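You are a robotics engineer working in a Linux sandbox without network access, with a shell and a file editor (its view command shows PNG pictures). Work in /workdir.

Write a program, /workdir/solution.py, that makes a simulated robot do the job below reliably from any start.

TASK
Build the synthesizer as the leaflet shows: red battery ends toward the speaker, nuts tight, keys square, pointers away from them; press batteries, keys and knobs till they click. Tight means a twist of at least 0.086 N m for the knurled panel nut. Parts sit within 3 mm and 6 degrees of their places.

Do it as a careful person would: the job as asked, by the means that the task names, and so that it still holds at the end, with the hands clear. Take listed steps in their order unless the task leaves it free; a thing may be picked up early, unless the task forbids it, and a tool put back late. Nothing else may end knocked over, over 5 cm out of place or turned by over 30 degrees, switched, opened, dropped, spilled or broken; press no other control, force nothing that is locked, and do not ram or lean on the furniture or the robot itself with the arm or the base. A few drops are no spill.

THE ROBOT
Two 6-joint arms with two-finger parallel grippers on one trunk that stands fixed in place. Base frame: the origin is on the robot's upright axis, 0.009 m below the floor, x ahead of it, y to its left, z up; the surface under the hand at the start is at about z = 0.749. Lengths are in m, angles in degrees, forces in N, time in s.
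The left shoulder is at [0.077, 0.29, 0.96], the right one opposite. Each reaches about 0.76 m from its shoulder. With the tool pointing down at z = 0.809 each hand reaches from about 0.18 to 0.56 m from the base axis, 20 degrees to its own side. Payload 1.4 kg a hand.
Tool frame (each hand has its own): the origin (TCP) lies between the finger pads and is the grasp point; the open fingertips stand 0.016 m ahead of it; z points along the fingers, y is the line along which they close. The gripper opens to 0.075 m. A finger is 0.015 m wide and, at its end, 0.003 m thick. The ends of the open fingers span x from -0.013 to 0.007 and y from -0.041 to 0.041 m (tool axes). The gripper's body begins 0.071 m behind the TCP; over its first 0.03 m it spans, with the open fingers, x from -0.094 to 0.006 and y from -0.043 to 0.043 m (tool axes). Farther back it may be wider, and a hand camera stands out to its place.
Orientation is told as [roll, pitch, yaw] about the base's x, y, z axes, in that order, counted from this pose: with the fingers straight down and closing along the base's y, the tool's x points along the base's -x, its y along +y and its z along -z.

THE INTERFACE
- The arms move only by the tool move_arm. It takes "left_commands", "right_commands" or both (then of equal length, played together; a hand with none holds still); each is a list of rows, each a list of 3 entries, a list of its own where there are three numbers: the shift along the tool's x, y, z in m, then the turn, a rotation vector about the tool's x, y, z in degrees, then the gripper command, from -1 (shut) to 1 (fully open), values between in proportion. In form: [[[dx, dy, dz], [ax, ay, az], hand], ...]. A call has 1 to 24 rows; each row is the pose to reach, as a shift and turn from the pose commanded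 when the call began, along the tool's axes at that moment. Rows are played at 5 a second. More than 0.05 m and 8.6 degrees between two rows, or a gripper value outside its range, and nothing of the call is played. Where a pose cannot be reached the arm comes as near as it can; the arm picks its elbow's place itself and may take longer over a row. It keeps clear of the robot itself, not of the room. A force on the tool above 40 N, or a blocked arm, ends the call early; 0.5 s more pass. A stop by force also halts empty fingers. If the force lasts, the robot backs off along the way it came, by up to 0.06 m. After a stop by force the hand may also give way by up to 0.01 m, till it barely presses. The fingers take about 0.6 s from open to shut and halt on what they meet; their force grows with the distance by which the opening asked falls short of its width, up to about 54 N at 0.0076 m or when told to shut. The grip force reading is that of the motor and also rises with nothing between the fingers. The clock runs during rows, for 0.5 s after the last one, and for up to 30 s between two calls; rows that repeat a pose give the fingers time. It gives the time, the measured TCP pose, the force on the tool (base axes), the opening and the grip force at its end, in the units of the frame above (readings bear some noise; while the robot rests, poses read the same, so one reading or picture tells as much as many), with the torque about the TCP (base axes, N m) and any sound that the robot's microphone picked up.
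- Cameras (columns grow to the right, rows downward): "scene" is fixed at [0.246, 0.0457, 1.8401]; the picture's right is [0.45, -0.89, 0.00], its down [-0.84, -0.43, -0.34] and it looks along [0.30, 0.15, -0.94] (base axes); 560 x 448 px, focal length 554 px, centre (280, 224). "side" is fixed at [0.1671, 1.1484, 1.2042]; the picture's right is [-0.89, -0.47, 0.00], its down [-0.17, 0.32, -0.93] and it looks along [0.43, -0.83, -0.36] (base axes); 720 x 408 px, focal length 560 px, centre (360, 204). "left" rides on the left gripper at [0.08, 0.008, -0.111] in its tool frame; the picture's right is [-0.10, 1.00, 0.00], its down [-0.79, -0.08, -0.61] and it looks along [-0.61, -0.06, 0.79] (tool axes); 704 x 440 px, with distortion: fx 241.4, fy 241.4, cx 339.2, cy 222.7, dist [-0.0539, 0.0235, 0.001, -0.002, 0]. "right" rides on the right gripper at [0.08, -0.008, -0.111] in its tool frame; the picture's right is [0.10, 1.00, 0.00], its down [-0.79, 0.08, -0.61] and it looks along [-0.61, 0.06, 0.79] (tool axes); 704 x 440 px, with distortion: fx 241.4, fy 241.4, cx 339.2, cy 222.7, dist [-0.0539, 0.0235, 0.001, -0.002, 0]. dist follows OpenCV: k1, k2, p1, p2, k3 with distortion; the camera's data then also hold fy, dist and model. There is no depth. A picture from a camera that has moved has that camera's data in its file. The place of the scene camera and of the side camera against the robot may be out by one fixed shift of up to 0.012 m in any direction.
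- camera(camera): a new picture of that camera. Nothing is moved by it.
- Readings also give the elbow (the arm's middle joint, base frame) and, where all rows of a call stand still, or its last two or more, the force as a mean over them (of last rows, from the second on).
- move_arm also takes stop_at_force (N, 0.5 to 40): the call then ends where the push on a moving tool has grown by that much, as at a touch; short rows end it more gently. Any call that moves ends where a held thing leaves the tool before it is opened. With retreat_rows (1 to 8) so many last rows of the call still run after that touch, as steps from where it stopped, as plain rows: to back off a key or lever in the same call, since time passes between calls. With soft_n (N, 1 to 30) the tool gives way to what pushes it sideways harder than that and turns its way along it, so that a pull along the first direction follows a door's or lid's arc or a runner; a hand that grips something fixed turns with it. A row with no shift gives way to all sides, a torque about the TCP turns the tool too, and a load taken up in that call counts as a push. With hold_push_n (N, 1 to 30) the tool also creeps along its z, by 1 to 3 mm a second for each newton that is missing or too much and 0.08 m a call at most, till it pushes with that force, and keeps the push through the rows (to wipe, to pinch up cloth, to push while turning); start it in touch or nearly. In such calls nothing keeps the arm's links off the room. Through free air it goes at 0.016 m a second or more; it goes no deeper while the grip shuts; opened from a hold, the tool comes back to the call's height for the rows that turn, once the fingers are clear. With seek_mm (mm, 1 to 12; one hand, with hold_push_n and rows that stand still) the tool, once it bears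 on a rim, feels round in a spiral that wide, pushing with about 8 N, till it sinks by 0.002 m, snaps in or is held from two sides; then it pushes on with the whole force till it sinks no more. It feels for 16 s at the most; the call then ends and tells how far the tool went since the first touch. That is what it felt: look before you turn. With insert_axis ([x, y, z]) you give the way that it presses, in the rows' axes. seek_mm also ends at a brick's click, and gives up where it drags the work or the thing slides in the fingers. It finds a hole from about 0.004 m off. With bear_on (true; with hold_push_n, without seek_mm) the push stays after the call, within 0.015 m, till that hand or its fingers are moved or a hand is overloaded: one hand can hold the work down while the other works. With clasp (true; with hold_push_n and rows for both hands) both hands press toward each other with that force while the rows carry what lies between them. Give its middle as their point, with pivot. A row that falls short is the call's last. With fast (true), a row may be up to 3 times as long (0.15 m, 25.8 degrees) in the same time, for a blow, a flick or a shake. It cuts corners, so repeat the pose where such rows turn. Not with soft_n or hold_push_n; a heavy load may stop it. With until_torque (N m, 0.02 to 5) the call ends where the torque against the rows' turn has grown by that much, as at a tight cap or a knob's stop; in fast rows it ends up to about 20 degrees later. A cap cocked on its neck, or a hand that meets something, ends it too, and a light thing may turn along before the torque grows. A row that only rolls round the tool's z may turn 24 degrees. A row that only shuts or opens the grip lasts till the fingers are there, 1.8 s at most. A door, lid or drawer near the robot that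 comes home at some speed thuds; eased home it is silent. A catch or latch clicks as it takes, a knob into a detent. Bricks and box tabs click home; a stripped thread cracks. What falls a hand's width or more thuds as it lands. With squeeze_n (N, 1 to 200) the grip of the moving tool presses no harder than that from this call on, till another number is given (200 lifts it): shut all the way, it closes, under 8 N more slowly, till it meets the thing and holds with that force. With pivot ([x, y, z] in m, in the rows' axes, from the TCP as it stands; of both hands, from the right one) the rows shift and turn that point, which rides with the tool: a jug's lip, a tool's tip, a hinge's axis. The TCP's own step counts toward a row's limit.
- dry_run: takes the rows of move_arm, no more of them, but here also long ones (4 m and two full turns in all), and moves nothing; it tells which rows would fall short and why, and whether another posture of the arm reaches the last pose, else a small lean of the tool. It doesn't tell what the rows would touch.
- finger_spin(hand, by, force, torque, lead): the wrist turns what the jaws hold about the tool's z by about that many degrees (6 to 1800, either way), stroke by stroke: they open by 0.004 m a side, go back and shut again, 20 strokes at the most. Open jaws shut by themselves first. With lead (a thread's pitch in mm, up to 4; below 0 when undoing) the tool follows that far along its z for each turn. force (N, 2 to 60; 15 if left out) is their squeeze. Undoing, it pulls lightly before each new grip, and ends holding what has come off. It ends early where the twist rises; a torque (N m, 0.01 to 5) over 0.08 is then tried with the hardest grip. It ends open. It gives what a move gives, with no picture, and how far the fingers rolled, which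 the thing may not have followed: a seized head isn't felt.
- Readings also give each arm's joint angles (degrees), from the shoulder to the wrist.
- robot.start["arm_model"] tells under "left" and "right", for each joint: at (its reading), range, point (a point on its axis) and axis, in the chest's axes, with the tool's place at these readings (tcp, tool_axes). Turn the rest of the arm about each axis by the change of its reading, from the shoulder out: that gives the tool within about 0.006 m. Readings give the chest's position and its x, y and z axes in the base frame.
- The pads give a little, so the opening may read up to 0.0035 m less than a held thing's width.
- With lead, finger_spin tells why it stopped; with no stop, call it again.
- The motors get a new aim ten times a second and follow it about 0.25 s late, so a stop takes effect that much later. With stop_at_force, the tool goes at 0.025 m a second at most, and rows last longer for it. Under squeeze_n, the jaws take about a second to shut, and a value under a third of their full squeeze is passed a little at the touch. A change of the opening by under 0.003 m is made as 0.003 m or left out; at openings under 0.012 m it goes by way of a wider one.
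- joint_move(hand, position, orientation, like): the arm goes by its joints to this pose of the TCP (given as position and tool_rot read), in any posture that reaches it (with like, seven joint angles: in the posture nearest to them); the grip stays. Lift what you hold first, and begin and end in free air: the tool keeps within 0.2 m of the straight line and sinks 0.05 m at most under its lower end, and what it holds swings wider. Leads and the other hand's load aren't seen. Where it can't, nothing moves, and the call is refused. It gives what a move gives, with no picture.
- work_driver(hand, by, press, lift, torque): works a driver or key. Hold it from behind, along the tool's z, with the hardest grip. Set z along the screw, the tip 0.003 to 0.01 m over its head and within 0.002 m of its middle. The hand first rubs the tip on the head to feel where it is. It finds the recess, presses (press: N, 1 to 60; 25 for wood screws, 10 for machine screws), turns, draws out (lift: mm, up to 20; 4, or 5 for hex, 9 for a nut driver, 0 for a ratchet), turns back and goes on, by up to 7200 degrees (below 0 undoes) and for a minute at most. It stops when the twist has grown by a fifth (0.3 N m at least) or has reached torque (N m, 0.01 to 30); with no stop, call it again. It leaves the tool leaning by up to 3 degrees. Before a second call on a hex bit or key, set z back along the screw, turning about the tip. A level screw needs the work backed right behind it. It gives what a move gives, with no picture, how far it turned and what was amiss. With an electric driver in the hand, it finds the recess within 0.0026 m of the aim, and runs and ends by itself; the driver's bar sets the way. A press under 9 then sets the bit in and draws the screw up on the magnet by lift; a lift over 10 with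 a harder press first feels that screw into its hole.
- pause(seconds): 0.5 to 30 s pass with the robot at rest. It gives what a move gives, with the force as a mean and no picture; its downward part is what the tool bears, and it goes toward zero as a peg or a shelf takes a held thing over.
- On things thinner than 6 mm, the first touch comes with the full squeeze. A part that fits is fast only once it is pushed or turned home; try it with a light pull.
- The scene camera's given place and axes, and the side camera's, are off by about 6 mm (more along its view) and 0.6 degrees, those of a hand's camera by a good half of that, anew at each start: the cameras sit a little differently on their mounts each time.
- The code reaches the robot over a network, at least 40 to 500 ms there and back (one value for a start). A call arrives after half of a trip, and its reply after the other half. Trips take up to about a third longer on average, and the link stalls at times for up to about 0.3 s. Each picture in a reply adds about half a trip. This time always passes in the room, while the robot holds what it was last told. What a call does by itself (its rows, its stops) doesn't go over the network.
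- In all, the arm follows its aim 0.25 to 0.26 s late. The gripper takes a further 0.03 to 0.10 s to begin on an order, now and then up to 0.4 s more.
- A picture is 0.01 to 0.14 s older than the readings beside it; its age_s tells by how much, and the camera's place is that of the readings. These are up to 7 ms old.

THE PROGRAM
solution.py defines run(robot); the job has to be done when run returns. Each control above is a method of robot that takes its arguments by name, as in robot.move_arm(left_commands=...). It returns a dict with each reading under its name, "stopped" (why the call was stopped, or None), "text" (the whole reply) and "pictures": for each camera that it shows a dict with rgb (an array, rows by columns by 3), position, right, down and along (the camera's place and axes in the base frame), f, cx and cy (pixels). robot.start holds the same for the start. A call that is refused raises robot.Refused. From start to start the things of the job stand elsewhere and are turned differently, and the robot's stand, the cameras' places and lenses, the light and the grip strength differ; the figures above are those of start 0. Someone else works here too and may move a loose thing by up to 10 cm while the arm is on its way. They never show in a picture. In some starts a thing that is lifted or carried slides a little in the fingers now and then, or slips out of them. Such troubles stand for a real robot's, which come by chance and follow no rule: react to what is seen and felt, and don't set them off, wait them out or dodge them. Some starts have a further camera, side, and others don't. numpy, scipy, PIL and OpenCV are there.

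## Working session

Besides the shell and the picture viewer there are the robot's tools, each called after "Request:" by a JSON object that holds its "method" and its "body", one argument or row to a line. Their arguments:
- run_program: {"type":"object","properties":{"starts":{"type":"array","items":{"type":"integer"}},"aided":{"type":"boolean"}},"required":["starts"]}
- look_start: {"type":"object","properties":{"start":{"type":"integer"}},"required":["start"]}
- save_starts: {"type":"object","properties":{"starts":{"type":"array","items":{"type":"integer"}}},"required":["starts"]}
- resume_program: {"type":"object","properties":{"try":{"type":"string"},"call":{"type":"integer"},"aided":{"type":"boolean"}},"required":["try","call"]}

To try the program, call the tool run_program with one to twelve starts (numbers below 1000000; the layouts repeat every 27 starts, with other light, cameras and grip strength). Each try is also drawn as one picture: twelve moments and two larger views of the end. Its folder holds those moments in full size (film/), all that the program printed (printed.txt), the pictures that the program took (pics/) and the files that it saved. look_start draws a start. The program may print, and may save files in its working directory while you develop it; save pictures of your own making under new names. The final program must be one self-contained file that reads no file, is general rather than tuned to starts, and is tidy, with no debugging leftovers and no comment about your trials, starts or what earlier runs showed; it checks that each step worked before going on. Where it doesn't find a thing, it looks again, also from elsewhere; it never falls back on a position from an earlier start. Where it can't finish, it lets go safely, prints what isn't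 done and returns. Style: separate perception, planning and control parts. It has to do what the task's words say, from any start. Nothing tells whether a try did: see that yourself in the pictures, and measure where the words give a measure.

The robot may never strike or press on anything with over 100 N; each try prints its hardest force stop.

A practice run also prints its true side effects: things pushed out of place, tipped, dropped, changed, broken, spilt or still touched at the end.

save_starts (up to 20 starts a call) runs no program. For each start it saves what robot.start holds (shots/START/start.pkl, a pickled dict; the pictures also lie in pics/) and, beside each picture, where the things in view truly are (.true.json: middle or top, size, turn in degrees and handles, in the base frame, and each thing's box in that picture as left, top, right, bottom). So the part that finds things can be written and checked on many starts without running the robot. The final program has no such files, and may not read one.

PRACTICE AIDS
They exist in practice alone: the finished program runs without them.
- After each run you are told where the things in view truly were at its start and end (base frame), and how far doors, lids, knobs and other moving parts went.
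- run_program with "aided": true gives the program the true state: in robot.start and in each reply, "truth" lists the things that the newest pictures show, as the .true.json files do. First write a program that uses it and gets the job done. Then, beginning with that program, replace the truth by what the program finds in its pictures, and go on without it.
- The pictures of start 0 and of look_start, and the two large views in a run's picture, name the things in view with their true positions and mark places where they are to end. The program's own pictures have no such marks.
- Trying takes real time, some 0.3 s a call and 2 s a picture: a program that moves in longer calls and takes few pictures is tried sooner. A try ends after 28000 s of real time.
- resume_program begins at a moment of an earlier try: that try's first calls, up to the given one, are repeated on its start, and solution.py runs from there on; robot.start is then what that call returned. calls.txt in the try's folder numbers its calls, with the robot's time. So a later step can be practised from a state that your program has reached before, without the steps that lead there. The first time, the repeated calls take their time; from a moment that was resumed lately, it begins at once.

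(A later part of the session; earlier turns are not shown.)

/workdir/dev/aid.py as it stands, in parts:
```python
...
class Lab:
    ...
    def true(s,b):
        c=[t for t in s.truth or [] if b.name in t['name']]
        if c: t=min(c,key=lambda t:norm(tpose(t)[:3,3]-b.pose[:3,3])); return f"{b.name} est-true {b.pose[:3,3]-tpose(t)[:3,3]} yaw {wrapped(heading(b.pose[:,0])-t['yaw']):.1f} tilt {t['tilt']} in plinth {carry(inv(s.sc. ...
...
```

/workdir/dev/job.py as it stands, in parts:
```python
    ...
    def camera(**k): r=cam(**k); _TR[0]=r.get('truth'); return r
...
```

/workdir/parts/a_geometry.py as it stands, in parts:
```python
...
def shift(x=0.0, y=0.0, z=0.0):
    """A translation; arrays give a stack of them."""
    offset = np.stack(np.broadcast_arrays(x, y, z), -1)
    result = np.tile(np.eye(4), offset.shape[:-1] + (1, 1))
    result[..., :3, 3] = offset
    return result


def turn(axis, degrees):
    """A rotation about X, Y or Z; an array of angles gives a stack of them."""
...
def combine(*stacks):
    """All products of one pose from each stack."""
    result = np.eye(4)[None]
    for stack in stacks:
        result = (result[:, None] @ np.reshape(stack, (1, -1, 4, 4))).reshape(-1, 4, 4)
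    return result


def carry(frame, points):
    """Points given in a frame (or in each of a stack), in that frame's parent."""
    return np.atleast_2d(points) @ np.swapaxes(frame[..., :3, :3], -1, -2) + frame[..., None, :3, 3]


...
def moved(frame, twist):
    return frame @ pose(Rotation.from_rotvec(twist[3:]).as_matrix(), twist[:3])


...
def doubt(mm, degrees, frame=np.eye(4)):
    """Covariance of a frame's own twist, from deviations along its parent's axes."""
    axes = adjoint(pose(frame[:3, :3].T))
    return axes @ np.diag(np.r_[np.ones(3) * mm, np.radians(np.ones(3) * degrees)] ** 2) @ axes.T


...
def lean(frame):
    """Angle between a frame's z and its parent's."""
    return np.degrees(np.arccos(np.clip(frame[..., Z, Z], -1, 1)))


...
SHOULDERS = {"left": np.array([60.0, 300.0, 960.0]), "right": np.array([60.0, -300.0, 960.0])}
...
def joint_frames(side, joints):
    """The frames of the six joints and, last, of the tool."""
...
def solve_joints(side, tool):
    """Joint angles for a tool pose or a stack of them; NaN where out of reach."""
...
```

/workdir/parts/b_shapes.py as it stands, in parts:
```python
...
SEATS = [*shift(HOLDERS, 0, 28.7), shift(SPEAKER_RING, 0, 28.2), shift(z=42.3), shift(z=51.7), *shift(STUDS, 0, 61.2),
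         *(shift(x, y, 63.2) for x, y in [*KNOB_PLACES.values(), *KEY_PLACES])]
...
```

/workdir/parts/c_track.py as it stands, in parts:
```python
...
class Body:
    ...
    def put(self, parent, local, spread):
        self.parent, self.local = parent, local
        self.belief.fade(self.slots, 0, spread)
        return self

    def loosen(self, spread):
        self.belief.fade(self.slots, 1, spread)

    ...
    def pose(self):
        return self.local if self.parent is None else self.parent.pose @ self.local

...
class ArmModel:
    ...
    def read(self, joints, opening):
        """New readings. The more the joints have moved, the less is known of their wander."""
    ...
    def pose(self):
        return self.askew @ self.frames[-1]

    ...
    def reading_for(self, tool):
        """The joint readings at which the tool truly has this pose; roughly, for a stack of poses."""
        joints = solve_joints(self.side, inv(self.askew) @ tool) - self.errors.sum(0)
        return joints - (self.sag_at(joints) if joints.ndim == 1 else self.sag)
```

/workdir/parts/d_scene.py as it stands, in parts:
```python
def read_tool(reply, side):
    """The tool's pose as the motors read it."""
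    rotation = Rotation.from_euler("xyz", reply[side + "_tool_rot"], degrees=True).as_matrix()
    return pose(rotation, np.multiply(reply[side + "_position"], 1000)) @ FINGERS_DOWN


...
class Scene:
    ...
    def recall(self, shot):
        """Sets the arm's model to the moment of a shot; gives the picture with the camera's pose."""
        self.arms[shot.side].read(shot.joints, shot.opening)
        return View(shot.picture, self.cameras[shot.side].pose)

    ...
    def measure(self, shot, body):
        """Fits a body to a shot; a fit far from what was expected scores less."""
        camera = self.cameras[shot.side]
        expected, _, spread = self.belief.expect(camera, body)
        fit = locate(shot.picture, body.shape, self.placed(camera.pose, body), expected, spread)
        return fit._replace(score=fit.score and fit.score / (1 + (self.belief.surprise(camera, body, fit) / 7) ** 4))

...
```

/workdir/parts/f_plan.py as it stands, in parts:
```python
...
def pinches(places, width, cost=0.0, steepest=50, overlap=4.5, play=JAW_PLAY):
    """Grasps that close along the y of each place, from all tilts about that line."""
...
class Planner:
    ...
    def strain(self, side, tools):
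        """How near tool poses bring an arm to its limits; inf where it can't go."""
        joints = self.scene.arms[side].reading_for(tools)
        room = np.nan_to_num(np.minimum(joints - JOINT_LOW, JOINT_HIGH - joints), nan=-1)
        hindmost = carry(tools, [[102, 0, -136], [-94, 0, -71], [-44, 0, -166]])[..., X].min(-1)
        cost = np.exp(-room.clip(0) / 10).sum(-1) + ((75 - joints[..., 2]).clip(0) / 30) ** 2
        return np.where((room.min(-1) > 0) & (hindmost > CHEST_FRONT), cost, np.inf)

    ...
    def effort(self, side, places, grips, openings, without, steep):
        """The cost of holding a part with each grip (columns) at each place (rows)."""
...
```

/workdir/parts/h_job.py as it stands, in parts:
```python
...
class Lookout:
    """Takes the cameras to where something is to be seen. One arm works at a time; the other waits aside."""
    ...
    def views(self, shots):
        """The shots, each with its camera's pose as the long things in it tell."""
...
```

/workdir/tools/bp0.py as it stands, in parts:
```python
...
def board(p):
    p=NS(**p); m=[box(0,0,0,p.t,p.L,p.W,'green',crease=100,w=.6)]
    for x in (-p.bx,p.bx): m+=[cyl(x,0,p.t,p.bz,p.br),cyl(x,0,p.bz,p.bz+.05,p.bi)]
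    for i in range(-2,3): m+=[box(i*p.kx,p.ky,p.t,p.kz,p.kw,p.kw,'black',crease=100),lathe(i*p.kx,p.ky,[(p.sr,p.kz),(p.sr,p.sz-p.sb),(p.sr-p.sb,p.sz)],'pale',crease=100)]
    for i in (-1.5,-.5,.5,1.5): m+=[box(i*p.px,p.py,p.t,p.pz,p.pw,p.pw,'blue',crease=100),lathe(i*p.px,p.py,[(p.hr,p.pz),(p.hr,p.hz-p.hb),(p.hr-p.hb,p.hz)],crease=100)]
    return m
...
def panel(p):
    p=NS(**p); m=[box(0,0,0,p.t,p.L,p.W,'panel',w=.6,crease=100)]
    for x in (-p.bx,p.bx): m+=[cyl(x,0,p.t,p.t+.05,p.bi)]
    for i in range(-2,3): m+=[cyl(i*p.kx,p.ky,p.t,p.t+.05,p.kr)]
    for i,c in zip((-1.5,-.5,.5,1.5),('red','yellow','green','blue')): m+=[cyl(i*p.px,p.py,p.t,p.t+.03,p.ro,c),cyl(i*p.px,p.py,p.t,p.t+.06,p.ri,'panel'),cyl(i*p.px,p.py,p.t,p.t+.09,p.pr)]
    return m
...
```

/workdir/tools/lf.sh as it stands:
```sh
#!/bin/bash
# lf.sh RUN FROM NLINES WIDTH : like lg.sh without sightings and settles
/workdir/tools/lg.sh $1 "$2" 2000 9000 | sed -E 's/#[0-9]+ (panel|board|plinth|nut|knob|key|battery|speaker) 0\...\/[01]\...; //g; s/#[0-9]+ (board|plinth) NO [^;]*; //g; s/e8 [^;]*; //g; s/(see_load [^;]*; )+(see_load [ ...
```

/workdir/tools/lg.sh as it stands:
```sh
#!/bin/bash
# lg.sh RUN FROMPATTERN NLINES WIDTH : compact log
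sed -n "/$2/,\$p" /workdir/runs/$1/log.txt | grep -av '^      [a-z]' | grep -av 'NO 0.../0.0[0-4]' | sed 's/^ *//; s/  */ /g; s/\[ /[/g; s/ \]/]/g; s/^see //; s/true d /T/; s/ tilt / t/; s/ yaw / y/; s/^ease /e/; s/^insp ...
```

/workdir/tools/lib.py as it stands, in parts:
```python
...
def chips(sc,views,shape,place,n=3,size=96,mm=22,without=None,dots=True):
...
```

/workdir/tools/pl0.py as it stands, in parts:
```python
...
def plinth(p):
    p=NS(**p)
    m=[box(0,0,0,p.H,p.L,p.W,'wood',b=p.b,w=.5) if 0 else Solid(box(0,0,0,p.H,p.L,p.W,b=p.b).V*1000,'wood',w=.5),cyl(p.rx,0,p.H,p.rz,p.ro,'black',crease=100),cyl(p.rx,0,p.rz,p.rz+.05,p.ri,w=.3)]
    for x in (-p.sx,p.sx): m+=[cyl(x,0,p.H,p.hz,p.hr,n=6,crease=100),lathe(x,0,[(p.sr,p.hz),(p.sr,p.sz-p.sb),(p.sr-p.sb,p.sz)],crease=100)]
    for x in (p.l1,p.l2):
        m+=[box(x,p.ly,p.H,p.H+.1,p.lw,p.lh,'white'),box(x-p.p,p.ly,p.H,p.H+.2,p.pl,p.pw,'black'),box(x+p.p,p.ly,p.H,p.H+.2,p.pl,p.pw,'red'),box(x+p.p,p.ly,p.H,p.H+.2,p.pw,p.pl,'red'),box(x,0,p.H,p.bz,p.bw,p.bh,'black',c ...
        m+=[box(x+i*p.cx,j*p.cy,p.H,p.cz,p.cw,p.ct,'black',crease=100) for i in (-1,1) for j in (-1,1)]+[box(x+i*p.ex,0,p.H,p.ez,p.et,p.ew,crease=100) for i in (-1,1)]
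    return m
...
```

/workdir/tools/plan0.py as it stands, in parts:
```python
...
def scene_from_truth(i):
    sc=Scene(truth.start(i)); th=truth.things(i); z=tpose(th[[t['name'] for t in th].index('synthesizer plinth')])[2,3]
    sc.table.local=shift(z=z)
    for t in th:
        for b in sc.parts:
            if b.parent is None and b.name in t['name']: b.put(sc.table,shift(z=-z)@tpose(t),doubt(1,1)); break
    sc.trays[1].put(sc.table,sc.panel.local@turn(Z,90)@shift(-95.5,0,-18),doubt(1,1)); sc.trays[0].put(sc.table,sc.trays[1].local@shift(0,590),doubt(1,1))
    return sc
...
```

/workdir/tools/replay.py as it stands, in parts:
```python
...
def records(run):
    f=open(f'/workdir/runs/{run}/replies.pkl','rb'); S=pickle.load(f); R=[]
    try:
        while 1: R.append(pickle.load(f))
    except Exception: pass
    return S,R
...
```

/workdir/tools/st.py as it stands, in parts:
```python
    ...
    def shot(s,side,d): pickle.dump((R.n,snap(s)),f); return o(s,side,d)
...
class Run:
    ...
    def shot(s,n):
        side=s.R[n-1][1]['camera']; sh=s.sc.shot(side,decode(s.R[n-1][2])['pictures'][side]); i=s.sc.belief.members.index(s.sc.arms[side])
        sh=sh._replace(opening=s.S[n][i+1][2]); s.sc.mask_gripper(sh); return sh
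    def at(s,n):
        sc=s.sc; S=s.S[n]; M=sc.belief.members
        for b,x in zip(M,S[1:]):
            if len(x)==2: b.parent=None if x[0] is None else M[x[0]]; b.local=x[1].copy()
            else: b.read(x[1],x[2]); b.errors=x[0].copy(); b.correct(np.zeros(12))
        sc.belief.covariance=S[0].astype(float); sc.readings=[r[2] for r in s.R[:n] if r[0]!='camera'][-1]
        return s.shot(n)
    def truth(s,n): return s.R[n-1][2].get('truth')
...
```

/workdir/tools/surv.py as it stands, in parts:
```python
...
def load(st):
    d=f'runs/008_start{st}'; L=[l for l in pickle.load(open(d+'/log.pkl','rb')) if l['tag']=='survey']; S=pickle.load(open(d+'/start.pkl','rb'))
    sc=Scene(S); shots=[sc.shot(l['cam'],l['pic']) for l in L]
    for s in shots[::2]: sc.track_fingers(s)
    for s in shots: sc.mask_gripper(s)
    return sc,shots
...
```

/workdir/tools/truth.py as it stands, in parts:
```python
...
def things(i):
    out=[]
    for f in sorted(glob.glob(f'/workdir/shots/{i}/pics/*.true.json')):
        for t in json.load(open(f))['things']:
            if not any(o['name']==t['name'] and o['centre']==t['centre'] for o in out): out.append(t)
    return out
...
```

```bash
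cd /workdir && grep -l seek_mm dev/* runs/*/solution.py 2>/dev/null | head -3; cat tools/truth.py | head -30; cat tools/small.py | head -60; python - <<'E'
import json,glob
for f in sorted(glob.glob('shots/1/pics/*scene*.true.json'))[:1]:
    for t in json.load(open(f)) if isinstance(json.load(open(f)),list) else json.load(open(f))['things']: print({k:v for k,v in t.items() if k!='box'})
E
grep -a -n "knob" runs/017_start1/log.txt | head -30 | cut -c1-200
```

```text
import json,glob,pickle
def things(i):
    out=[]
    for f in sorted(glob.glob(f'/workdir/shots/{i}/pics/*.true.json')):
        for t in json.load(open(f))['things']:
            if not any(o['name']==t['name'] and o['centre']==t['centre'] for o in out): out.append(t)
    return out
def start(i): return pickle.load(open(f'/workdir/shots/{i}/start.pkl','rb'))
exec(open('/workdir/tools/st.py').read().split("if __name__")[0]); exec(open('/workdir/tools/tune.py').read())
def rsq(w,r,z): return np.vstack([turn(Z,np.arange(0,91,30)+90*q)[:,:3,X]*r+carry(turn(Z,90*q),[w/2-r,w/2-r,z]) for q in range(4)])
def solids(p,k):
    g=type('P',(),p)
    if k=='key': return [Solid(np.vstack([rsq(g.w0,g.r0,-6.5),rsq(g.w1,g.r1,g.top)]),'white',creases=True),Solid(np.vstack([rsq(g.w2,2,6.5),rsq(g.w2,2,6.3)]),'white',weight=0)]
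    if k=='nut': return [drum(0,0,g.R,g.low,g.top,creases=True),drum(0,0,5,-6.5,g.low),drum(0,0,5,g.bz,g.bz+.02,'pale',weight=0),drum(0,0,g.bore,g.bz,g.bz+.05,'black',weight=2.5)]
    c=k.split()[0]; return [lathe(0,0,[(g.R0,-8),(g.R1,g.top)],c,creases=True),block(0,g.py,g.pw,g.pl,g.top+g.ph-.1,g.top+g.ph,'black' if c=='yellow' else 'white',weight=2)]
rows=[]; IT={'key':[],'knob':[],'nut':[]}
for run in ('017_start13','017_start5','016_start24'):
    r=Run(run)
    for n in list(r.S)[60::2]:
        sh=r.at(n); sc=r.sc; C=sc.cameras[sh.side].pose; used=0
        for b in sc.known():
            if b.kind in IT and lean(b.pose)<10 and norm(b.pose[:3,3]-C[:3,3])<200:
                oth=sc.placed(C,b); P=aligned(b.pose,b.pose[:3,2],UP); f=locate(sh.picture,b.shape,oth,inv(C)@P,doubt((2,2,.2),(.1,.1,4),P))
                if f.share>.5 and f.score>.5: IT[b.kind].append([sh.picture,f.view,b.name,oth,doubt((1,1,1),(.5,.5,3),P)]); used=1
        sh.picture.blurs={}; sh.picture.smooth=sh.picture.smooth[:312].copy(); sh.picture.rgb=None
    del r
for k,par in dict(key=dict(w0=17.5,w1=17.5,r0=2,r1=2,top=5,w2=8),knob=dict(R0=8.9,R1=8.5,top=8,py=4.4,pw=3,pl=7.8,ph=.2),nut=dict(R=8.2,low=-2.2,top=5.9,bz=6.3,bore=2.4)).items():
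    print(k); tune(IT[k],par,{'ph':.1},8)
    I=sorted(IT[k],key=lambda I:norm(I[1][:3,3])+150*unit(inv(I[1])[:3,3])[2])[:24:3]; ims=[]
    for p,view,kk,oth,_ in I:
        u=p.project(view[:3,3]); s=95/(15*p.focal/view[2,3]); M=np.array([[s,0,95-s*u[0]],[0,s,95-s*u[1]]]); im=cv2.warpAffine(p.smooth,M,(190,190),flags=cv2.INTER_CUBIC).clip(0,255).astype(np.uint8)
        o=Outline(p,build(par,kk),view,oth,7/s); q=np.clip(np.rint(o.in_picture(view)[0]*s+M[:,2]),0,189).astype(int); im[q[:,1],q[:,0]]=(255,0,255); ims.append(im)
    rows.append(np.hstack(ims))
cv2.imwrite('/tmp/a.png',np.vstack(rows)[...,::-1])
{'name': 'synthesizer plinth', 'centre': [0.47, 0.173, 0.775], 'size': [0.26, 0.08, 0.066], 'yaw': -15.0, 'tilt': 0, 'foot_top_z': [0.742, 0.808]}
{'name': 'speaker', 'centre': [0.555, 0.404, 0.76], 'size': [0.04, 0.04, 0.02], 'yaw': 165.0, 'tilt': 0, 'foot_top_z': [0.75, 0.77]}
{'name': 'circuit board', 'centre': [0.675, 0.399, 0.768], 'size': [0.252, 0.058, 0.024], 'yaw': -111.0, 'tilt': 9, 'foot_top_z': [0.749, 0.787]}
{'name': 'front panel', 'centre': [0.574, -0.118, 0.762], 'size': [0.252, 0.058, 0.003], 'yaw': -101.0, 'tilt': 0, 'foot_top_z': [0.76, 0.763]}
{'name': 'battery', 'centre': [0.544, 0.566, 0.757], 'size': [0.05, 0.014, 0.014], 'yaw': 64.0, 'tilt': 9, 'foot_top_z': [0.749, 0.766]}
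{'name': 'battery', 'centre': [0.457, 0.389, 0.757], 'size': [0.05, 0.014, 0.014], 'yaw': -177.0, 'tilt': 9, 'foot_top_z': [0.749, 0.766]}
{'name': 'knurled panel nut', 'centre': [0.35, -0.159, 0.757], 'size': [0.017, 0.017, 0.013], 'yaw': -2.0, 'tilt': 0, 'foot_top_z': [0.75, 0.763]}
{'name': 'knurled panel nut', 'centre': [0.336, -0.047, 0.75], 'size': [0.017, 0.017, 0.013], 'yaw': 86.0, 'tilt': 90, 'foot_top_z': [0.739, 0.761]}
{'name': 'key cap', 'centre': [0.522, -0.093, 0.757], 'size': [0.018, 0.018, 0.013], 'yaw': 119.0, 'tilt': 0, 'foot_top_z': [0.75, 0.763]}
{'name': 'key cap', 'centre': [0.402, 0.06, 0.752], 'size': [0.018, 0.018, 0.013], 'yaw': 64.0, 'tilt': 29, 'foot_top_z': [0.742, 0.763]}
{'name': 'key cap', 'centre': [0.528, -0.043, 0.757], 'size': [0.018, 0.018, 0.013], 'yaw': 105.0, 'tilt': 0, 'foot_top_z': [0.75, 0.763]}
{'name': 'key cap', 'centre': [0.486, -0.152, 0.757], 'size': [0.018, 0.018, 0.013], 'yaw': -101.0, 'tilt': 0, 'foot_top_z': [0.75, 0.763]}
{'name': 'key cap', 'centre': [0.476, -0.201, 0.757], 'size': [0.018, 0.018, 0.013], 'yaw': -101.0, 'tilt': 0, 'foot_top_z': [0.75, 0.763]}
{'name': 'red knob', 'centre': [0.503, 0.049, 0.751], 'size': [0.018, 0.018, 0.016], 'yaw': 175.0, 'tilt': 90, 'foot_top_z': [0.739, 0.764]}
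{'name': 'yellow knob', 'centre': [0.269, -0.109, 0.75], 'size': [0.018, 0.018, 0.016], 'yaw': -107.0, 'tilt': 0, 'foot_top_z': [0.742, 0.758]}
{'name': 'green knob', 'centre': [0.468, -0.06, 0.758], 'size': [0.018, 0.018, 0.016], 'yaw': -65.0, 'tilt': 0, 'foot_top_z': [0.75, 0.766]}
11:     sight red knob 0 0.71@494,46,t90 0.33@428,385,t0
12:     sight yellow knob 0 0.61@257,-111,t0 0.02@173,175,t90
13:     sight green knob 0 0.50@458,-63,t0 -0.00@257,-111,t0
14:     sight blue knob 0 0.73@371,-212,t0 -0.05@395,59,t90
28:      red knob in table [494.4  46.    8.2] [174.1  35.   90.1] [true d [-8.6 -3.   5.7] yaw -0.9 tilt 90]
29:      yellow knob in table [ 257.4 -110.7    7.5] [-112.1    0.    -0.2] [true d [-11.6  -1.7   6. ] yaw -5.1 tilt 0]
30:      green knob in table [457.8 -62.7  15.7] [-71.6  -0.1  -0. ] [true d [-10.2  -2.7   6.2] yaw -6.6 tilt 0]
31:      blue knob in table [ 371.  -211.5    8.3] [-4.5 -0.   0.3] 
```

```bash
cd /workdir && cat > /tmp/k.py <<'E'
exec(open('/workdir/tools/st.py').read().split("if __name__")[0])
rows=[]
for run,nm in (('017_start1','red knob'),('017_start17',None)):
    r=Run(run); ns=list(r.S)[:22]; r.at(list(r.S)[23]); sc=r.sc; S=[r.shot(k) for k in ns]
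    Lk=Lookout(None,sc,None); V=Lk.views(S)
    b=[b for b in sc.knobs if b.parent and lean(b.pose)>60][0]; print(b.name)
    rows.append(chips(sc,V,b.shape,b.pose,6,200,15,b,0))
r=Run('017_start8'); ims=[[],[]]
for n in (586,626,666,714,845,1112):
    sh=r.at(n); sc=r.sc; arm=sc.arms[sh.side]; b=[b for b in sc.parts if b.parent is arm][0]; v=sc.recall(sh); b.loosen(doubt(2,2)); f=sc.measure(sh,b)
    for d in (0,1): ims[d].append(chips(sc,[v],b.shape,v.camera@f.view,1,200,15,b,d))
cv2.imwrite('/tmp/a.png',np.vstack(rows+[np.hstack(i) for i in ims])[...,::-1])
E
python /tmp/k.py
```

```text
red knob
red knobTraceback (most recent call last):
  File "/tmp/k.py", line 10, in <module>
    sh=r.at(n); sc=r.sc; arm=sc.arms[sh.side]; b=[b for b in sc.parts if b.parent is arm][0]; v=sc.recall(sh); b.loosen(doubt(2,2)); f=sc.measure(sh,b)
  File "<string>", line 27, in at
KeyError: 586
```

View /tmp/a.png

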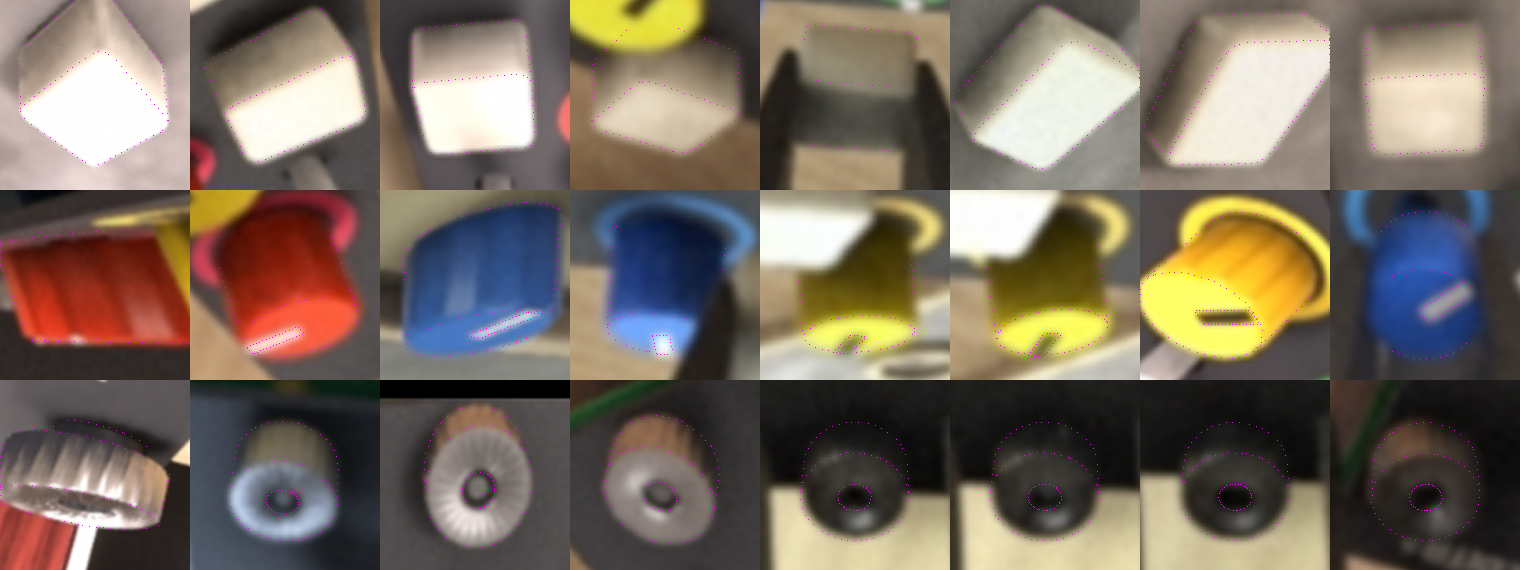

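```bash
cd /workdir && sed -i "s/Run('017_start8')/Run('017_start13')/" /tmp/k.py && python /tmp/k.py
```

```text
red knob
red knob
```

View /tmp/a.png

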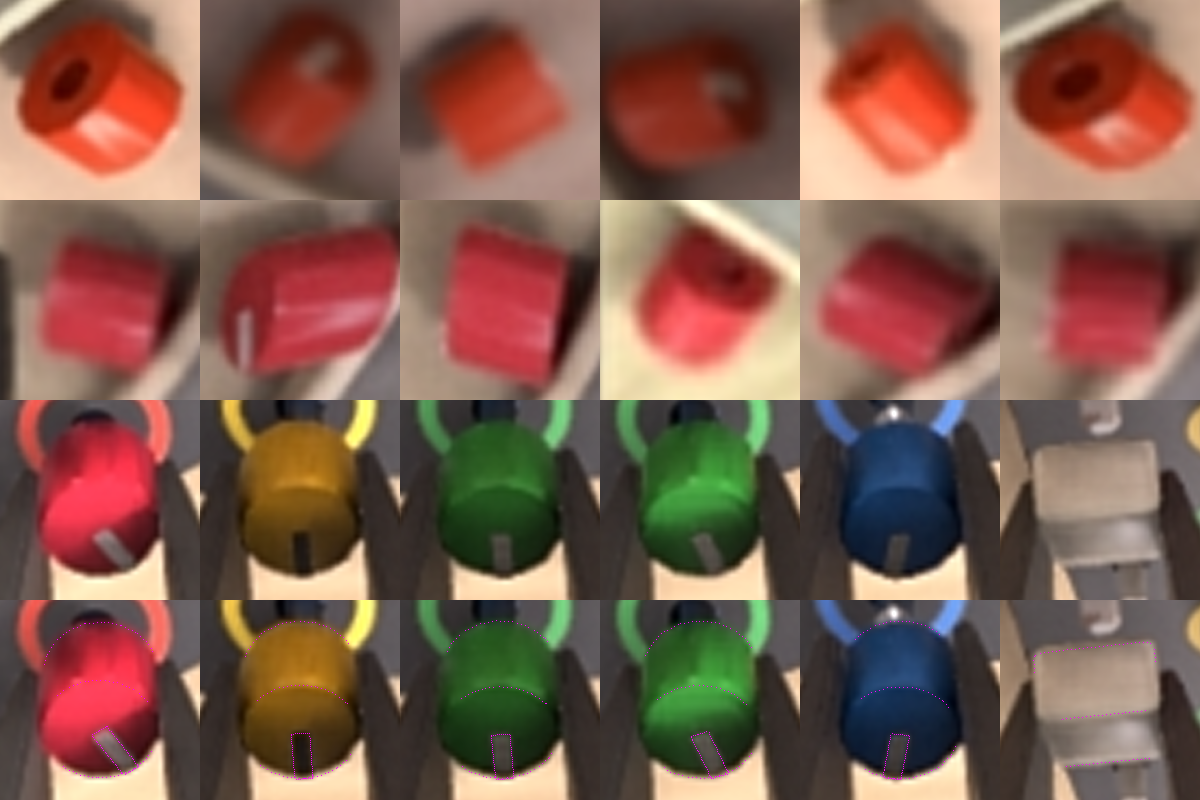

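```bash
cd /workdir && grep -a -h -i "left the\|slipped\|thud\|leant\|out of reach" runs/01[5-7]*/log.txt | cut -c1-230 | sed -E 's/[0-9]+(\.[0-9]+)?/N/g' | sort | uniq -c | sort -rn | head -20; grep -a -i -B3 "left the" runs/01*/log.txt | cut -c1-150 | head -40; cat tools/plan0.py
```

```text
     23   # N move_arm N  ["right hand out of reach, approached as far as the arm can: row N (row N: the arm would meet the robot's body; short by N m and N degrees)"]
     14   # N move_arm N  ["left hand out of reach, approached as far as the arm can: row N (row N: the arm would meet the robot's body; short by N m and N degrees)"]
     11   # N move_arm N  ['the right forearm leant on something, up to N N']
      3 !! fit Setback stopped in row N (left hand): the held thing left the tool; the commanded pose is now the measured one #N
      2   # N move_arm N the held thing left the tool; the commanded pose is now the  []
      2   # N move_arm N  ['heard: thud']
      1 !! pick Setback out of reach #N
      1   # N move_arm N stopped in row N (left hand): the held thing left the tool; the commanded pose is now the measured one ['stopped in row N (left hand): the held thing left the tool; the commanded pose is now the measured one'
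runs/016_start8/log.txt-     see #78 battery 0.75/0.90
runs/016_start8/log.txt-   grip 13.1 
runs/016_start8/log.txt-> fit battery Move(0.4 left w14 t0 x0 final to [290. 211. 767.] -90) #81 t144
runs/016_start8/log.txt:  # 82 move_arm 145.6 stopped in row 6 (left hand): the held thing left the tool; the commanded pose is now the measured one [
runs/016_start8/log.txt:!! fit Setback stopped in row 6 (left hand): the held thing left the tool; the commanded pose is now the measured one #82
--
runs/017_start1/log.txt-   ease 8 [0.3 1.  2. ]
runs/017_start1/log.txt-   grip 49.6 
runs/017_start1/log.txt-> fit battery Move(5.6 left w50 t15 x0 final to [336. 298. 777.] -90) #84 t158
runs/017_start1/log.txt:  # 85 move_arm 160.1 the held thing left the tool; the commanded pose is now the  []
runs/017_start1/log.txt:!! fit Setback stopped in row 5 (left hand): the held thing left the tool; the commanded pose is now the measured one #85
--
runs/017_start1/log.txt-   grip 38.7 
runs/017_start1/log.txt-> fit speaker Move(0.5 left w40 t0 x0 final to [334. 160. 775.] -120) #195 t377
runs/017_start1/log.txt-     see #197 plinth 0.52/0.74
runs/017_start1/log.txt:  # 198 move_arm 383.7 the held thing left the tool; the commanded pose is now the  []
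runs/017_start1/log.txt:!! fit Setback stopped in row 6 (left hand): the held thing left the tool; the commanded pose is now the measured one #198
exec(open('/workdir/tools/lib.py').read())
def scene_from_truth(i):
    sc=Scene(truth.start(i)); th=truth.things(i); z=tpose(th[[t['name'] for t in th].index('synthesizer plinth')])[2,3]
    sc.table.local=shift(z=z)
    for t in th:
        for b in sc.parts:
            if b.parent is None and b.name in t['name']: b.put(sc.table,shift(z=-z)@tpose(t),doubt(1,1)); break
    sc.trays[1].put(sc.table,sc.panel.local@turn(Z,90)@shift(-95.5,0,-18),doubt(1,1)); sc.trays[0].put(sc.table,sc.trays[1].local@shift(0,590),doubt(1,1))
    return sc
def say(sc,b,m):
    T=b.pose@m.grasp.grips; p=(m.grasp.grips@[0,0,12,1])[:2]
    return f"{m.side[0]}{'F' if m.final else 'r'} {m.cost:.1f} t{180-lean(T):.0f}"+(f" w{m.grasp.width:.0f} x{p[0]:.0f}" if b.kind in('board','panel') else '')
if __name__=='__main__':
  for i in map(int,sys.argv[1:]):
    sc=scene_from_truth(i); pl=Planner(sc); t0=time.time(); out=[]
    m=pl.next_move(sc.plinth,pl.work_places()); out.append(f'{m.goal[:2,3].round()} {heading(m.goal[:,0]):.0f} '+say(sc,sc.plinth,m)); sc.plinth.local=inv(sc.table.pose)@m.goal
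    RO=turn(Z,np.arange(0,360,15))
    for b,seat,sym in [(sc.board,shift(z=41),np.eye(4)),(sc.panel,shift(z=53),np.eye(4)),(sc.nuts[0],shift(-118,0,66),RO),(sc.knobs[0],shift(-60,13,64),np.eye(4)),(sc.keys[0],shift(0,-14,62),RO[::6])]:
        if b.parent is None: continue
        m=pl.next_move(b,combine(sc.plinth.pose,seat,sym)); out.append(b.kind[:2]+':'+say(sc,b,m)); b.put(sc.plinth,seat,doubt(1,1))
    print(i,' | '.join(out),f'{time.time()-t0:.0f}s',flush=True)
```

```bash
cd /workdir && python - <<'E'
import sys; sys.path[:0]=['tools']; import truth, numpy as np
for i in range(27):
    T=truth.things(i); p=[t for t in T if t['name']=='front panel']
    if p:
        p=p[0]; c=np.array(p['centre'][:2])*1000; u=np.array([np.cos(np.radians(p['yaw'])),np.sin(np.radians(p['yaw']))])
        o=[]
        for s in ((60,300),(60,-300)):
            d=c-s; o.append(f"{np.hypot(*d):.0f} ang {np.degrees(np.arccos(abs(d@u)/np.hypot(*d))):.0f}")
        print(i,c,p['yaw'],p['tilt'],o)
E
tools/lf.sh 017_start20 'install front' 9 420
```

```text
0 [611. -97.] -98.0 0 ['679 ang 62', '587 ang 62']
1 [ 574. -118.] -101.0 0 ['663 ang 62', '545 ang 60']
2 [539. -19.] -90.0 0 ['576 ang 56', '555 ang 60']
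3 [ 597. -189.] -99.0 0 ['726 ang 57', '548 ang 69']
4 [546. -91.] -97.0 0 ['624 ang 58', '529 ang 60']
5 [ 542. -109.] -96.0 0 ['632 ang 56', '518 ang 62']
6 [659.  27.] -83.0 0 ['658 ang 58', '682 ang 68']
7 [ 604. -147.] -92.0 0 ['704 ang 53', '565 ang 72']
8 [ 551. -152.] -92.0 0 ['667 ang 49', '513 ang 71']
9 [ 634. -188.] -93.0 0 ['753 ang 53', '585 ang 76']
10 [589. -67.] -91.0 0 ['644 ang 56', '578 ang 65']
11 [622. -75.] -85.0 0 ['676 ang 51', '605 ang 73']
12 [ 529. -258.] -105.0 0 ['729 ang 55', '471 ang 70']
13 [638.  -5.] -85.0 0 ['654 ang 57', '649 ang 68']
14 [576. -29.] -84.0 0 ['612 ang 51', '583 ang 68']
15 [ 569. -122.] -92.0 0 ['661 ang 52', '539 ang 69']
16 [ 619. -133.] -87.0 0 ['707 ang 49', '583 ang 76']
17 [640. -60.] -97.0 0 ['683 ang 65', '628 ang 61']
18 [559. -79.] -92.0 0 ['627 ang 55', '546 ang 64']
19 [ 573. -121.] -102.0 0 ['664 ang 63', '543 ang 59']
20 [649.   6.] -87.0 0 ['658 ang 60', '664 ang 66']
21 [ 588. -142.] -103.0 0 ['689 ang 63', '551 ang 60']
22 [ 650. -243.] -105.0 0 ['802 ang 62', '593 ang 69']
23 [ 580. -140.] -102.0 0 ['681 ang 62', '544 ang 61']
24 [ 526. -145.] -100.0 0 ['644 ang 56', '491 ang 62']
25 [573. -30.] -94.0 0 ['610 ang 61', '580 ang 58']
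26 [ 625. -108.] -103.0 0 ['697 ang 67', '597 ang 58']

> inspect front panel #246; in table [651.3 3.1 18.] [-87.4 -0.1 0.3][T[2.3 -2.9 2.2] y-0.4 t0]; 
> slide front panel Move(8.7 right w0 t50 x7 relay to [641. 15. 755.] -77) #252; e3 [4.7 2.1 8.2]; e3 [4.3 1.8 9.5]; 
> inspect front panel #262; in table [650.9 1.3 18.1] [-87.4 -0.1 0.3][T[1.9 -5.7 2.2] y-0.4 t0]; 
> slide front panel Move(8.7 right w0 t50 x7 relay to [640. 13. 755.] -77) #268; e3 [1.6 2. 8.3]; e3 [3.5 2.4 9.8]; 
> inspect front panel #277; in table [650.8 4.2 18.1] [-87.3 -0.1 0.3][T[1.8 -4.8 2.2] y-0.3 t0]; 
> slide front panel Move(8.6 right w0 t50 x7 relay to [640. 16. 755.] -77) #283; e3 [3.8 1.8 8.1]; e3 [3. 2.4 8.7]; 
> inspect front panel #292; in table [651. 6.6 18.] [-87.2 -0.1 0.3][T[2. -4.4 2.2] y-0.2 t0]; 
> slide front panel Move(8.5 right w0 t50 x7 relay to [640. 18. 755.] -77) #298; e3 [1.7 -0.7 5.2]; e3 [2.5 1.3 5.2]; 
```

```bash
cd /workdir && tools/lf.sh 017_start13 'install front' 6 420; tools/lf.sh 017_start17 'install front' 5 300; cat > /tmp/p.py <<'E'
exec(open('/workdir/tools/plan0.py').read().split("if __name__")[0])
def fam(rolls,xs,steep):
    rolled = [shift(y=29 * np.sign(roll)) @ turn(X, roll) @ shift(y=-29 * np.sign(roll)) for roll in rolls]
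    places = combine(shift(xs, 0, 3), rolled, turn(Z,[0,180]))
    return pinches(places, 58, (places[:, X, 3] / 55) ** 2 + lean(places) / 4, steep, overlap=6)
for i in (6,20,13,17,11,22,9,16,26,0):
    sc=scene_from_truth(i); pl=Planner(sc); sc.plinth.local=shift(310,150,0)@turn(Z,-90); sc.board.put(sc.plinth,SEATS[3],doubt(1,1)); out=[]
    g=fam(range(-8,9,4),np.arange(-120,121,20),60)
    for side in SHOULDERS:
        tools=sc.panel.pose@g.grips; st=pl.strain(side,tools); e=pl.effort(side,sc.panel.pose,g.grips,g.opening,None,45)[0]+g.cost
        se=pl.effort(side,shift(z=2)@sc.plinth.pose@SEATS[4],g.grips,g.opening-4,sc.panel,22)[0]
        for c in (e,e+se):
            k=c.argmin()
            if np.isfinite(c[k]): out.append(f"{side[0]} {c[k]:.1f} st{st[k]:.1f} t{180-lean(tools[k]):.0f} x{g.grips[k,0,3]:.0f} r{np.degrees(g.grips[k,2,1]):.0f} q3 {sc.arms[side].reading_for(tools[k])[2]:.0f}")
    print(i,' | '.join(out))
E
python /tmp/p.py
```

```text
> inspect front panel #260; in table [624.6 -2.8 15.4] [-84.5 0.3 0.][T[-13.4 2.2 5.4] y0.5 t0]; 
> slide front panel Move(7.5 left w0 t45 x-6 relay to [614. 8. 761.] -75) #266; e3 [3.7 -3.8 9.5]; e3 [5.9 -4.8 10.5]; 
> inspect front panel #275; in table [615.7 2.3 15.5] [-80.8 0.3 0.][T[-13.3 2.3 5.3] y0.2 t0]; 
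> pick front panel Move(6.4 left w58 t30 x-64 final) #281; grip 57.6 ; 
> fit front panel Move(6.4 left w58 t30 x-64 final) #293; L [1.2 0.1 -0.3 1.6 -0.5 -0.4]; e2 [0.4 -0.6 2.7]; fit False ; sits True [0.2 0. 0.7 0.4 0.2 0.2] [T[-13.6 -1. 8.8] y0.8 t0]; True; 

> inspect front panel #248; in table [645.9 -57.1 18.2] [-96.5 0. 0.1][T[5.9 2.9 5.5] y0.5 t0]; 
> slide front panel Move(13.5 right w0 t45 x6 relay to [646. -57. 769.] -107) #254; e3 [5.2 1.7 7.7]; e3 [7.1 1.9 8.2]; 
> inspect front panel #263; in table [646.9 -55.9 18.2] [-98. 0. 0.1][T[5.9 -0.9 5.5] y0.0 t0]; 
> slide front panel Move(13.1 right w0 t45 x6 relay to [647. -56. 769.] -108) #269; e3 [5.1 1.8 8.2]; e3 [5.5 2. 8.8]; 
6 l 52.6 st3.5 t50 x-87 r8 q3 28 | l 58.5 st3.5 t50 x-87 r8 q3 28
20 
13 l 11.2 st3.7 t50 x-107 r4 q3 27 | l 17.2 st3.7 t50 x-107 r4 q3 27
17 r 7.4 st3.7 t45 x66 r4 q3 29 | r 13.5 st2.7 t50 x67 r-4 q3 32
11 l 8.4 st2.6 t45 x-106 r-4 q3 40 | l 11.7 st3.7 t35 x-105 r-4 q3 31
22 r 32.8 st2.8 t8 x80 r8 q3 33 | r 39.5 st3.4 t55 x7 r-4 q3 29
9 r 49.6 st3.5 t41 x5 r-8 q3 28 | r 53.2 st3.5 t41 x5 r-8 q3 28
16 l 48.0 st3.5 t55 x-127 r4 q3 28 | l 56.9 st4.3 t36 x-125 r-8 q3 29 | r 49.5 st3.7 t36 x25 r-8 q3 27 | r 52.3 st3.7 t36 x25 r-8 q3 27
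26 r 2.6 st1.6 t40 x25 r0 q3 49 | r 6.2 st1.3 t30 x64 r-4 q3 44
0 r 2.6 st1.6 t40 x25 r0 q3 45 | r 5.9 st1.7 t30 x44 r-4 q3 40
```

```bash
cd /workdir && grep -a -n "leant" runs/017*/log.txt | cut -c1-150; cat > /tmp/q.py <<'E'
exec(open('/workdir/tools/st.py').read().split("if __name__")[0])
for run in ('017_start5','017_start13','017_start1','017_start8'):
    S,R=records(run); last=-9
    for n,(nm,kw,r) in enumerate(R,1):
        if isinstance(r,dict) and nm!='camera' and ('leant' in r['text'] or "robot's body" in r['text']):
            s='left' if 'left_commands' in kw else 'right'
            if n-last>6: print(run,n,s,'leant' if 'leant' in r['text'] else 'body',np.round(np.array(r[s+'_position'])*1000),r[s+'_tool_rot'],solve_joints(s,read_tool(r,s)).round())
            last=n
E
python /tmp/q.py
```

```text
runs/017_start13/log.txt:803:  # 961 move_arm 2071.7  ['the right forearm leant on something, up to 8 N']
runs/017_start13/log.txt:805:  # 963 move_arm 2075.7  ['the right forearm leant on something, up to 14 N']
runs/017_start13/log.txt:807:  # 964 move_arm 2079.1  ['the right forearm leant on something, up to 13 N']
runs/017_start13/log.txt:809:  # 965 move_arm 2082.5  ['the right forearm leant on something, up to 14 N']
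runs/017_start13/log.txt:811:  # 967 move_arm 2086.5  ['the right forearm leant on something, up to 20 N']
runs/017_start13/log.txt:813:  # 968 move_arm 2089.9  ['the right forearm leant on something, up to 21 N']
runs/017_start13/log.txt:815:  # 969 move_arm 2093.3  ['the right forearm leant on something, up to 20 N']
runs/017_start13/log.txt:817:  # 970 move_arm 2096.7  ['the right forearm leant on something, up to 20 N']
runs/017_start13/log.txt:821:  # 971 move_arm 2097.8  ['the right forearm leant on something, up to 18 N']
runs/017_start13/log.txt:822:  # 972 move_arm 2098.8  ['the right forearm leant on something, up to 17 N']
runs/017_start13/log.txt:824:  # 973 move_arm 2104.0  ['the right forearm leant on something, up to 6 N']
017_start5 297 right body [208.  77. 857.] [0.4, -2.1, 71.4] [69. 41. 76. 61. -0. -3.]
017_start5 305 left body [201.  27. 776.] [-1.5, -1.3, -72.9] [-63.  31. 114.  34.   2.  10.]
017_start5 804 right body [276. 162. 829.] [-3.6, 9.3, 164.6] [ 73.  56.  58.  62.   9. -92.]
017_start5 1320 right body [296. 174. 827.] [4.1, -25.5, 22.5] [65. 51. 67. 40. 14. 39.]
017_start5 1456 right body [295. 177. 841.] [6.5, -40.6, 22.9] [68. 41. 88. 16. 22. 36.]
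017_start13 755 right body [303.  19. 786.] [-2.7, 38.4, 148.8] [ 72.  50.  95.  42.  38. -75.]
017_start13 777 left body [300. -15. 779.] [1.8, 38.8, -146.9] [-73.  52.  93.  45. -38.  72.]
017_start13 908 left body [299. -73. 780.] [3.5, 38.6, -143.7] [-75.  64.  68.  60. -37.  66.]
017_start13 944 right body [307. -39. 780.] [-3.3, 37.2, 152.8] [ 69.  40. 118.  23.  37. -85.]
017_start13 961 right leant [311. -40. 765.] [-0.8, 37.5, 96.8] [ 60.  71.  59.  81.  22. -31.]
017_start13 1341 right body [289. 203. 817.] [-5.8, 11.6, 177.9] [  73.   61.   52.   58.   10. -107.]
```

```bash
cd /workdir && cat > /tmp/q.py <<'E'
exec(open('/workdir/tools/st.py').read().split("if __name__")[0])
import re
D=[]
for run in ('017_start5','017_start13','017_start1','017_start8','017_start17','016_start24'):
    S,R=records(run); prev=S
    for n,(nm,kw,r) in enumerate(R,1):
        if not isinstance(r,dict) or nm=='camera': continue
        if nm=='move_arm':
            s='left' if 'left_commands' in kw else 'right'; T=read_tool(prev,s); bad=set()
            if "robot's body" in r['text']:
                t=r['text'].split('as the arm can: ')[1].split('(')[0]
                for a,b in re.findall(r'(\d+)(?:(?:-| to )(\d+))?',t): bad|=set(range(int(a),int(b or a)+1))
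            if "robot's body" not in prev.get('text',''):
              for k,row in enumerate(kw[s+'_commands'],1):
                if bad and k>min(bad): break
                q=solve_joints(s,moved(T,np.r_[np.multiply(row[0],1000),np.radians(row[1])]))
                if not np.isfinite(q).all(): continue
                F=joint_frames(s,q); sg=1 if s=='right' else -1
                hx=carry(F[-1],[[102,20,-136],[102,-20,-136],[-94,43,-71],[-94,-43,-71],[-44,0,-166]])[:,0].min()
                D.append([sg*q[0],q[1],F[2,0,3],-sg*F[2,1,3],hx,k in bad])
        prev=r
D=np.array(D); print(D[D[:,5]>0].round())
G=D[D[:,5]==0]
for lo in range(-20,80,10):
    g=G[(G[:,1]>lo)&(G[:,1]<lo+10)]
    if len(g): print(lo,g[g[:,0].argmax()].round())
print(np.sort(G[(G[:,0]>30),4])[[0,5,20,50]])
E
python /tmp/q.py
```

```text
[[ 70.  44. 131. 110. 168.   1.]
 [ 64.  28. 122. 171. 147.   1.]
 [ 73.  58. 132.  66. 157.   1.]
 [ 65.  52. 157.  93. 150.   1.]
 [ 69.  42. 132. 116. 136.   1.]
 [ 73.  52. 127.  80. 177.   1.]
 [ 74.  50. 122.  87. 174.   1.]
 [ 76.  62. 123.  54. 174.   1.]
 [ 69.  43. 131. 113. 180.   1.]
 [ 73.  63. 137.  55. 178.   1.]]
-20 [ 26. -16.  14. 322. 191.   0.]
-10 [ 40.  -1.  72. 290. 173.   0.]
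0 [ 54.  10.  99. 247. 215.   0.]
10 [ 55.  12. 104. 238. 216.   0.]
20 [ 69.  30. 114. 159. 181.   0.]
30 [ 73.  39. 116. 123. 177.   0.]
40 [ 74.  47. 117.  95. 168.   0.]
50 [ 75.  59. 125.  62. 179.   0.]
60 [ 76.  66. 121.  47. 170.   0.]
70 [ 74.  73. 137.  39. 200.   0.]
[119.89 120.94 137.78 144.15]
```

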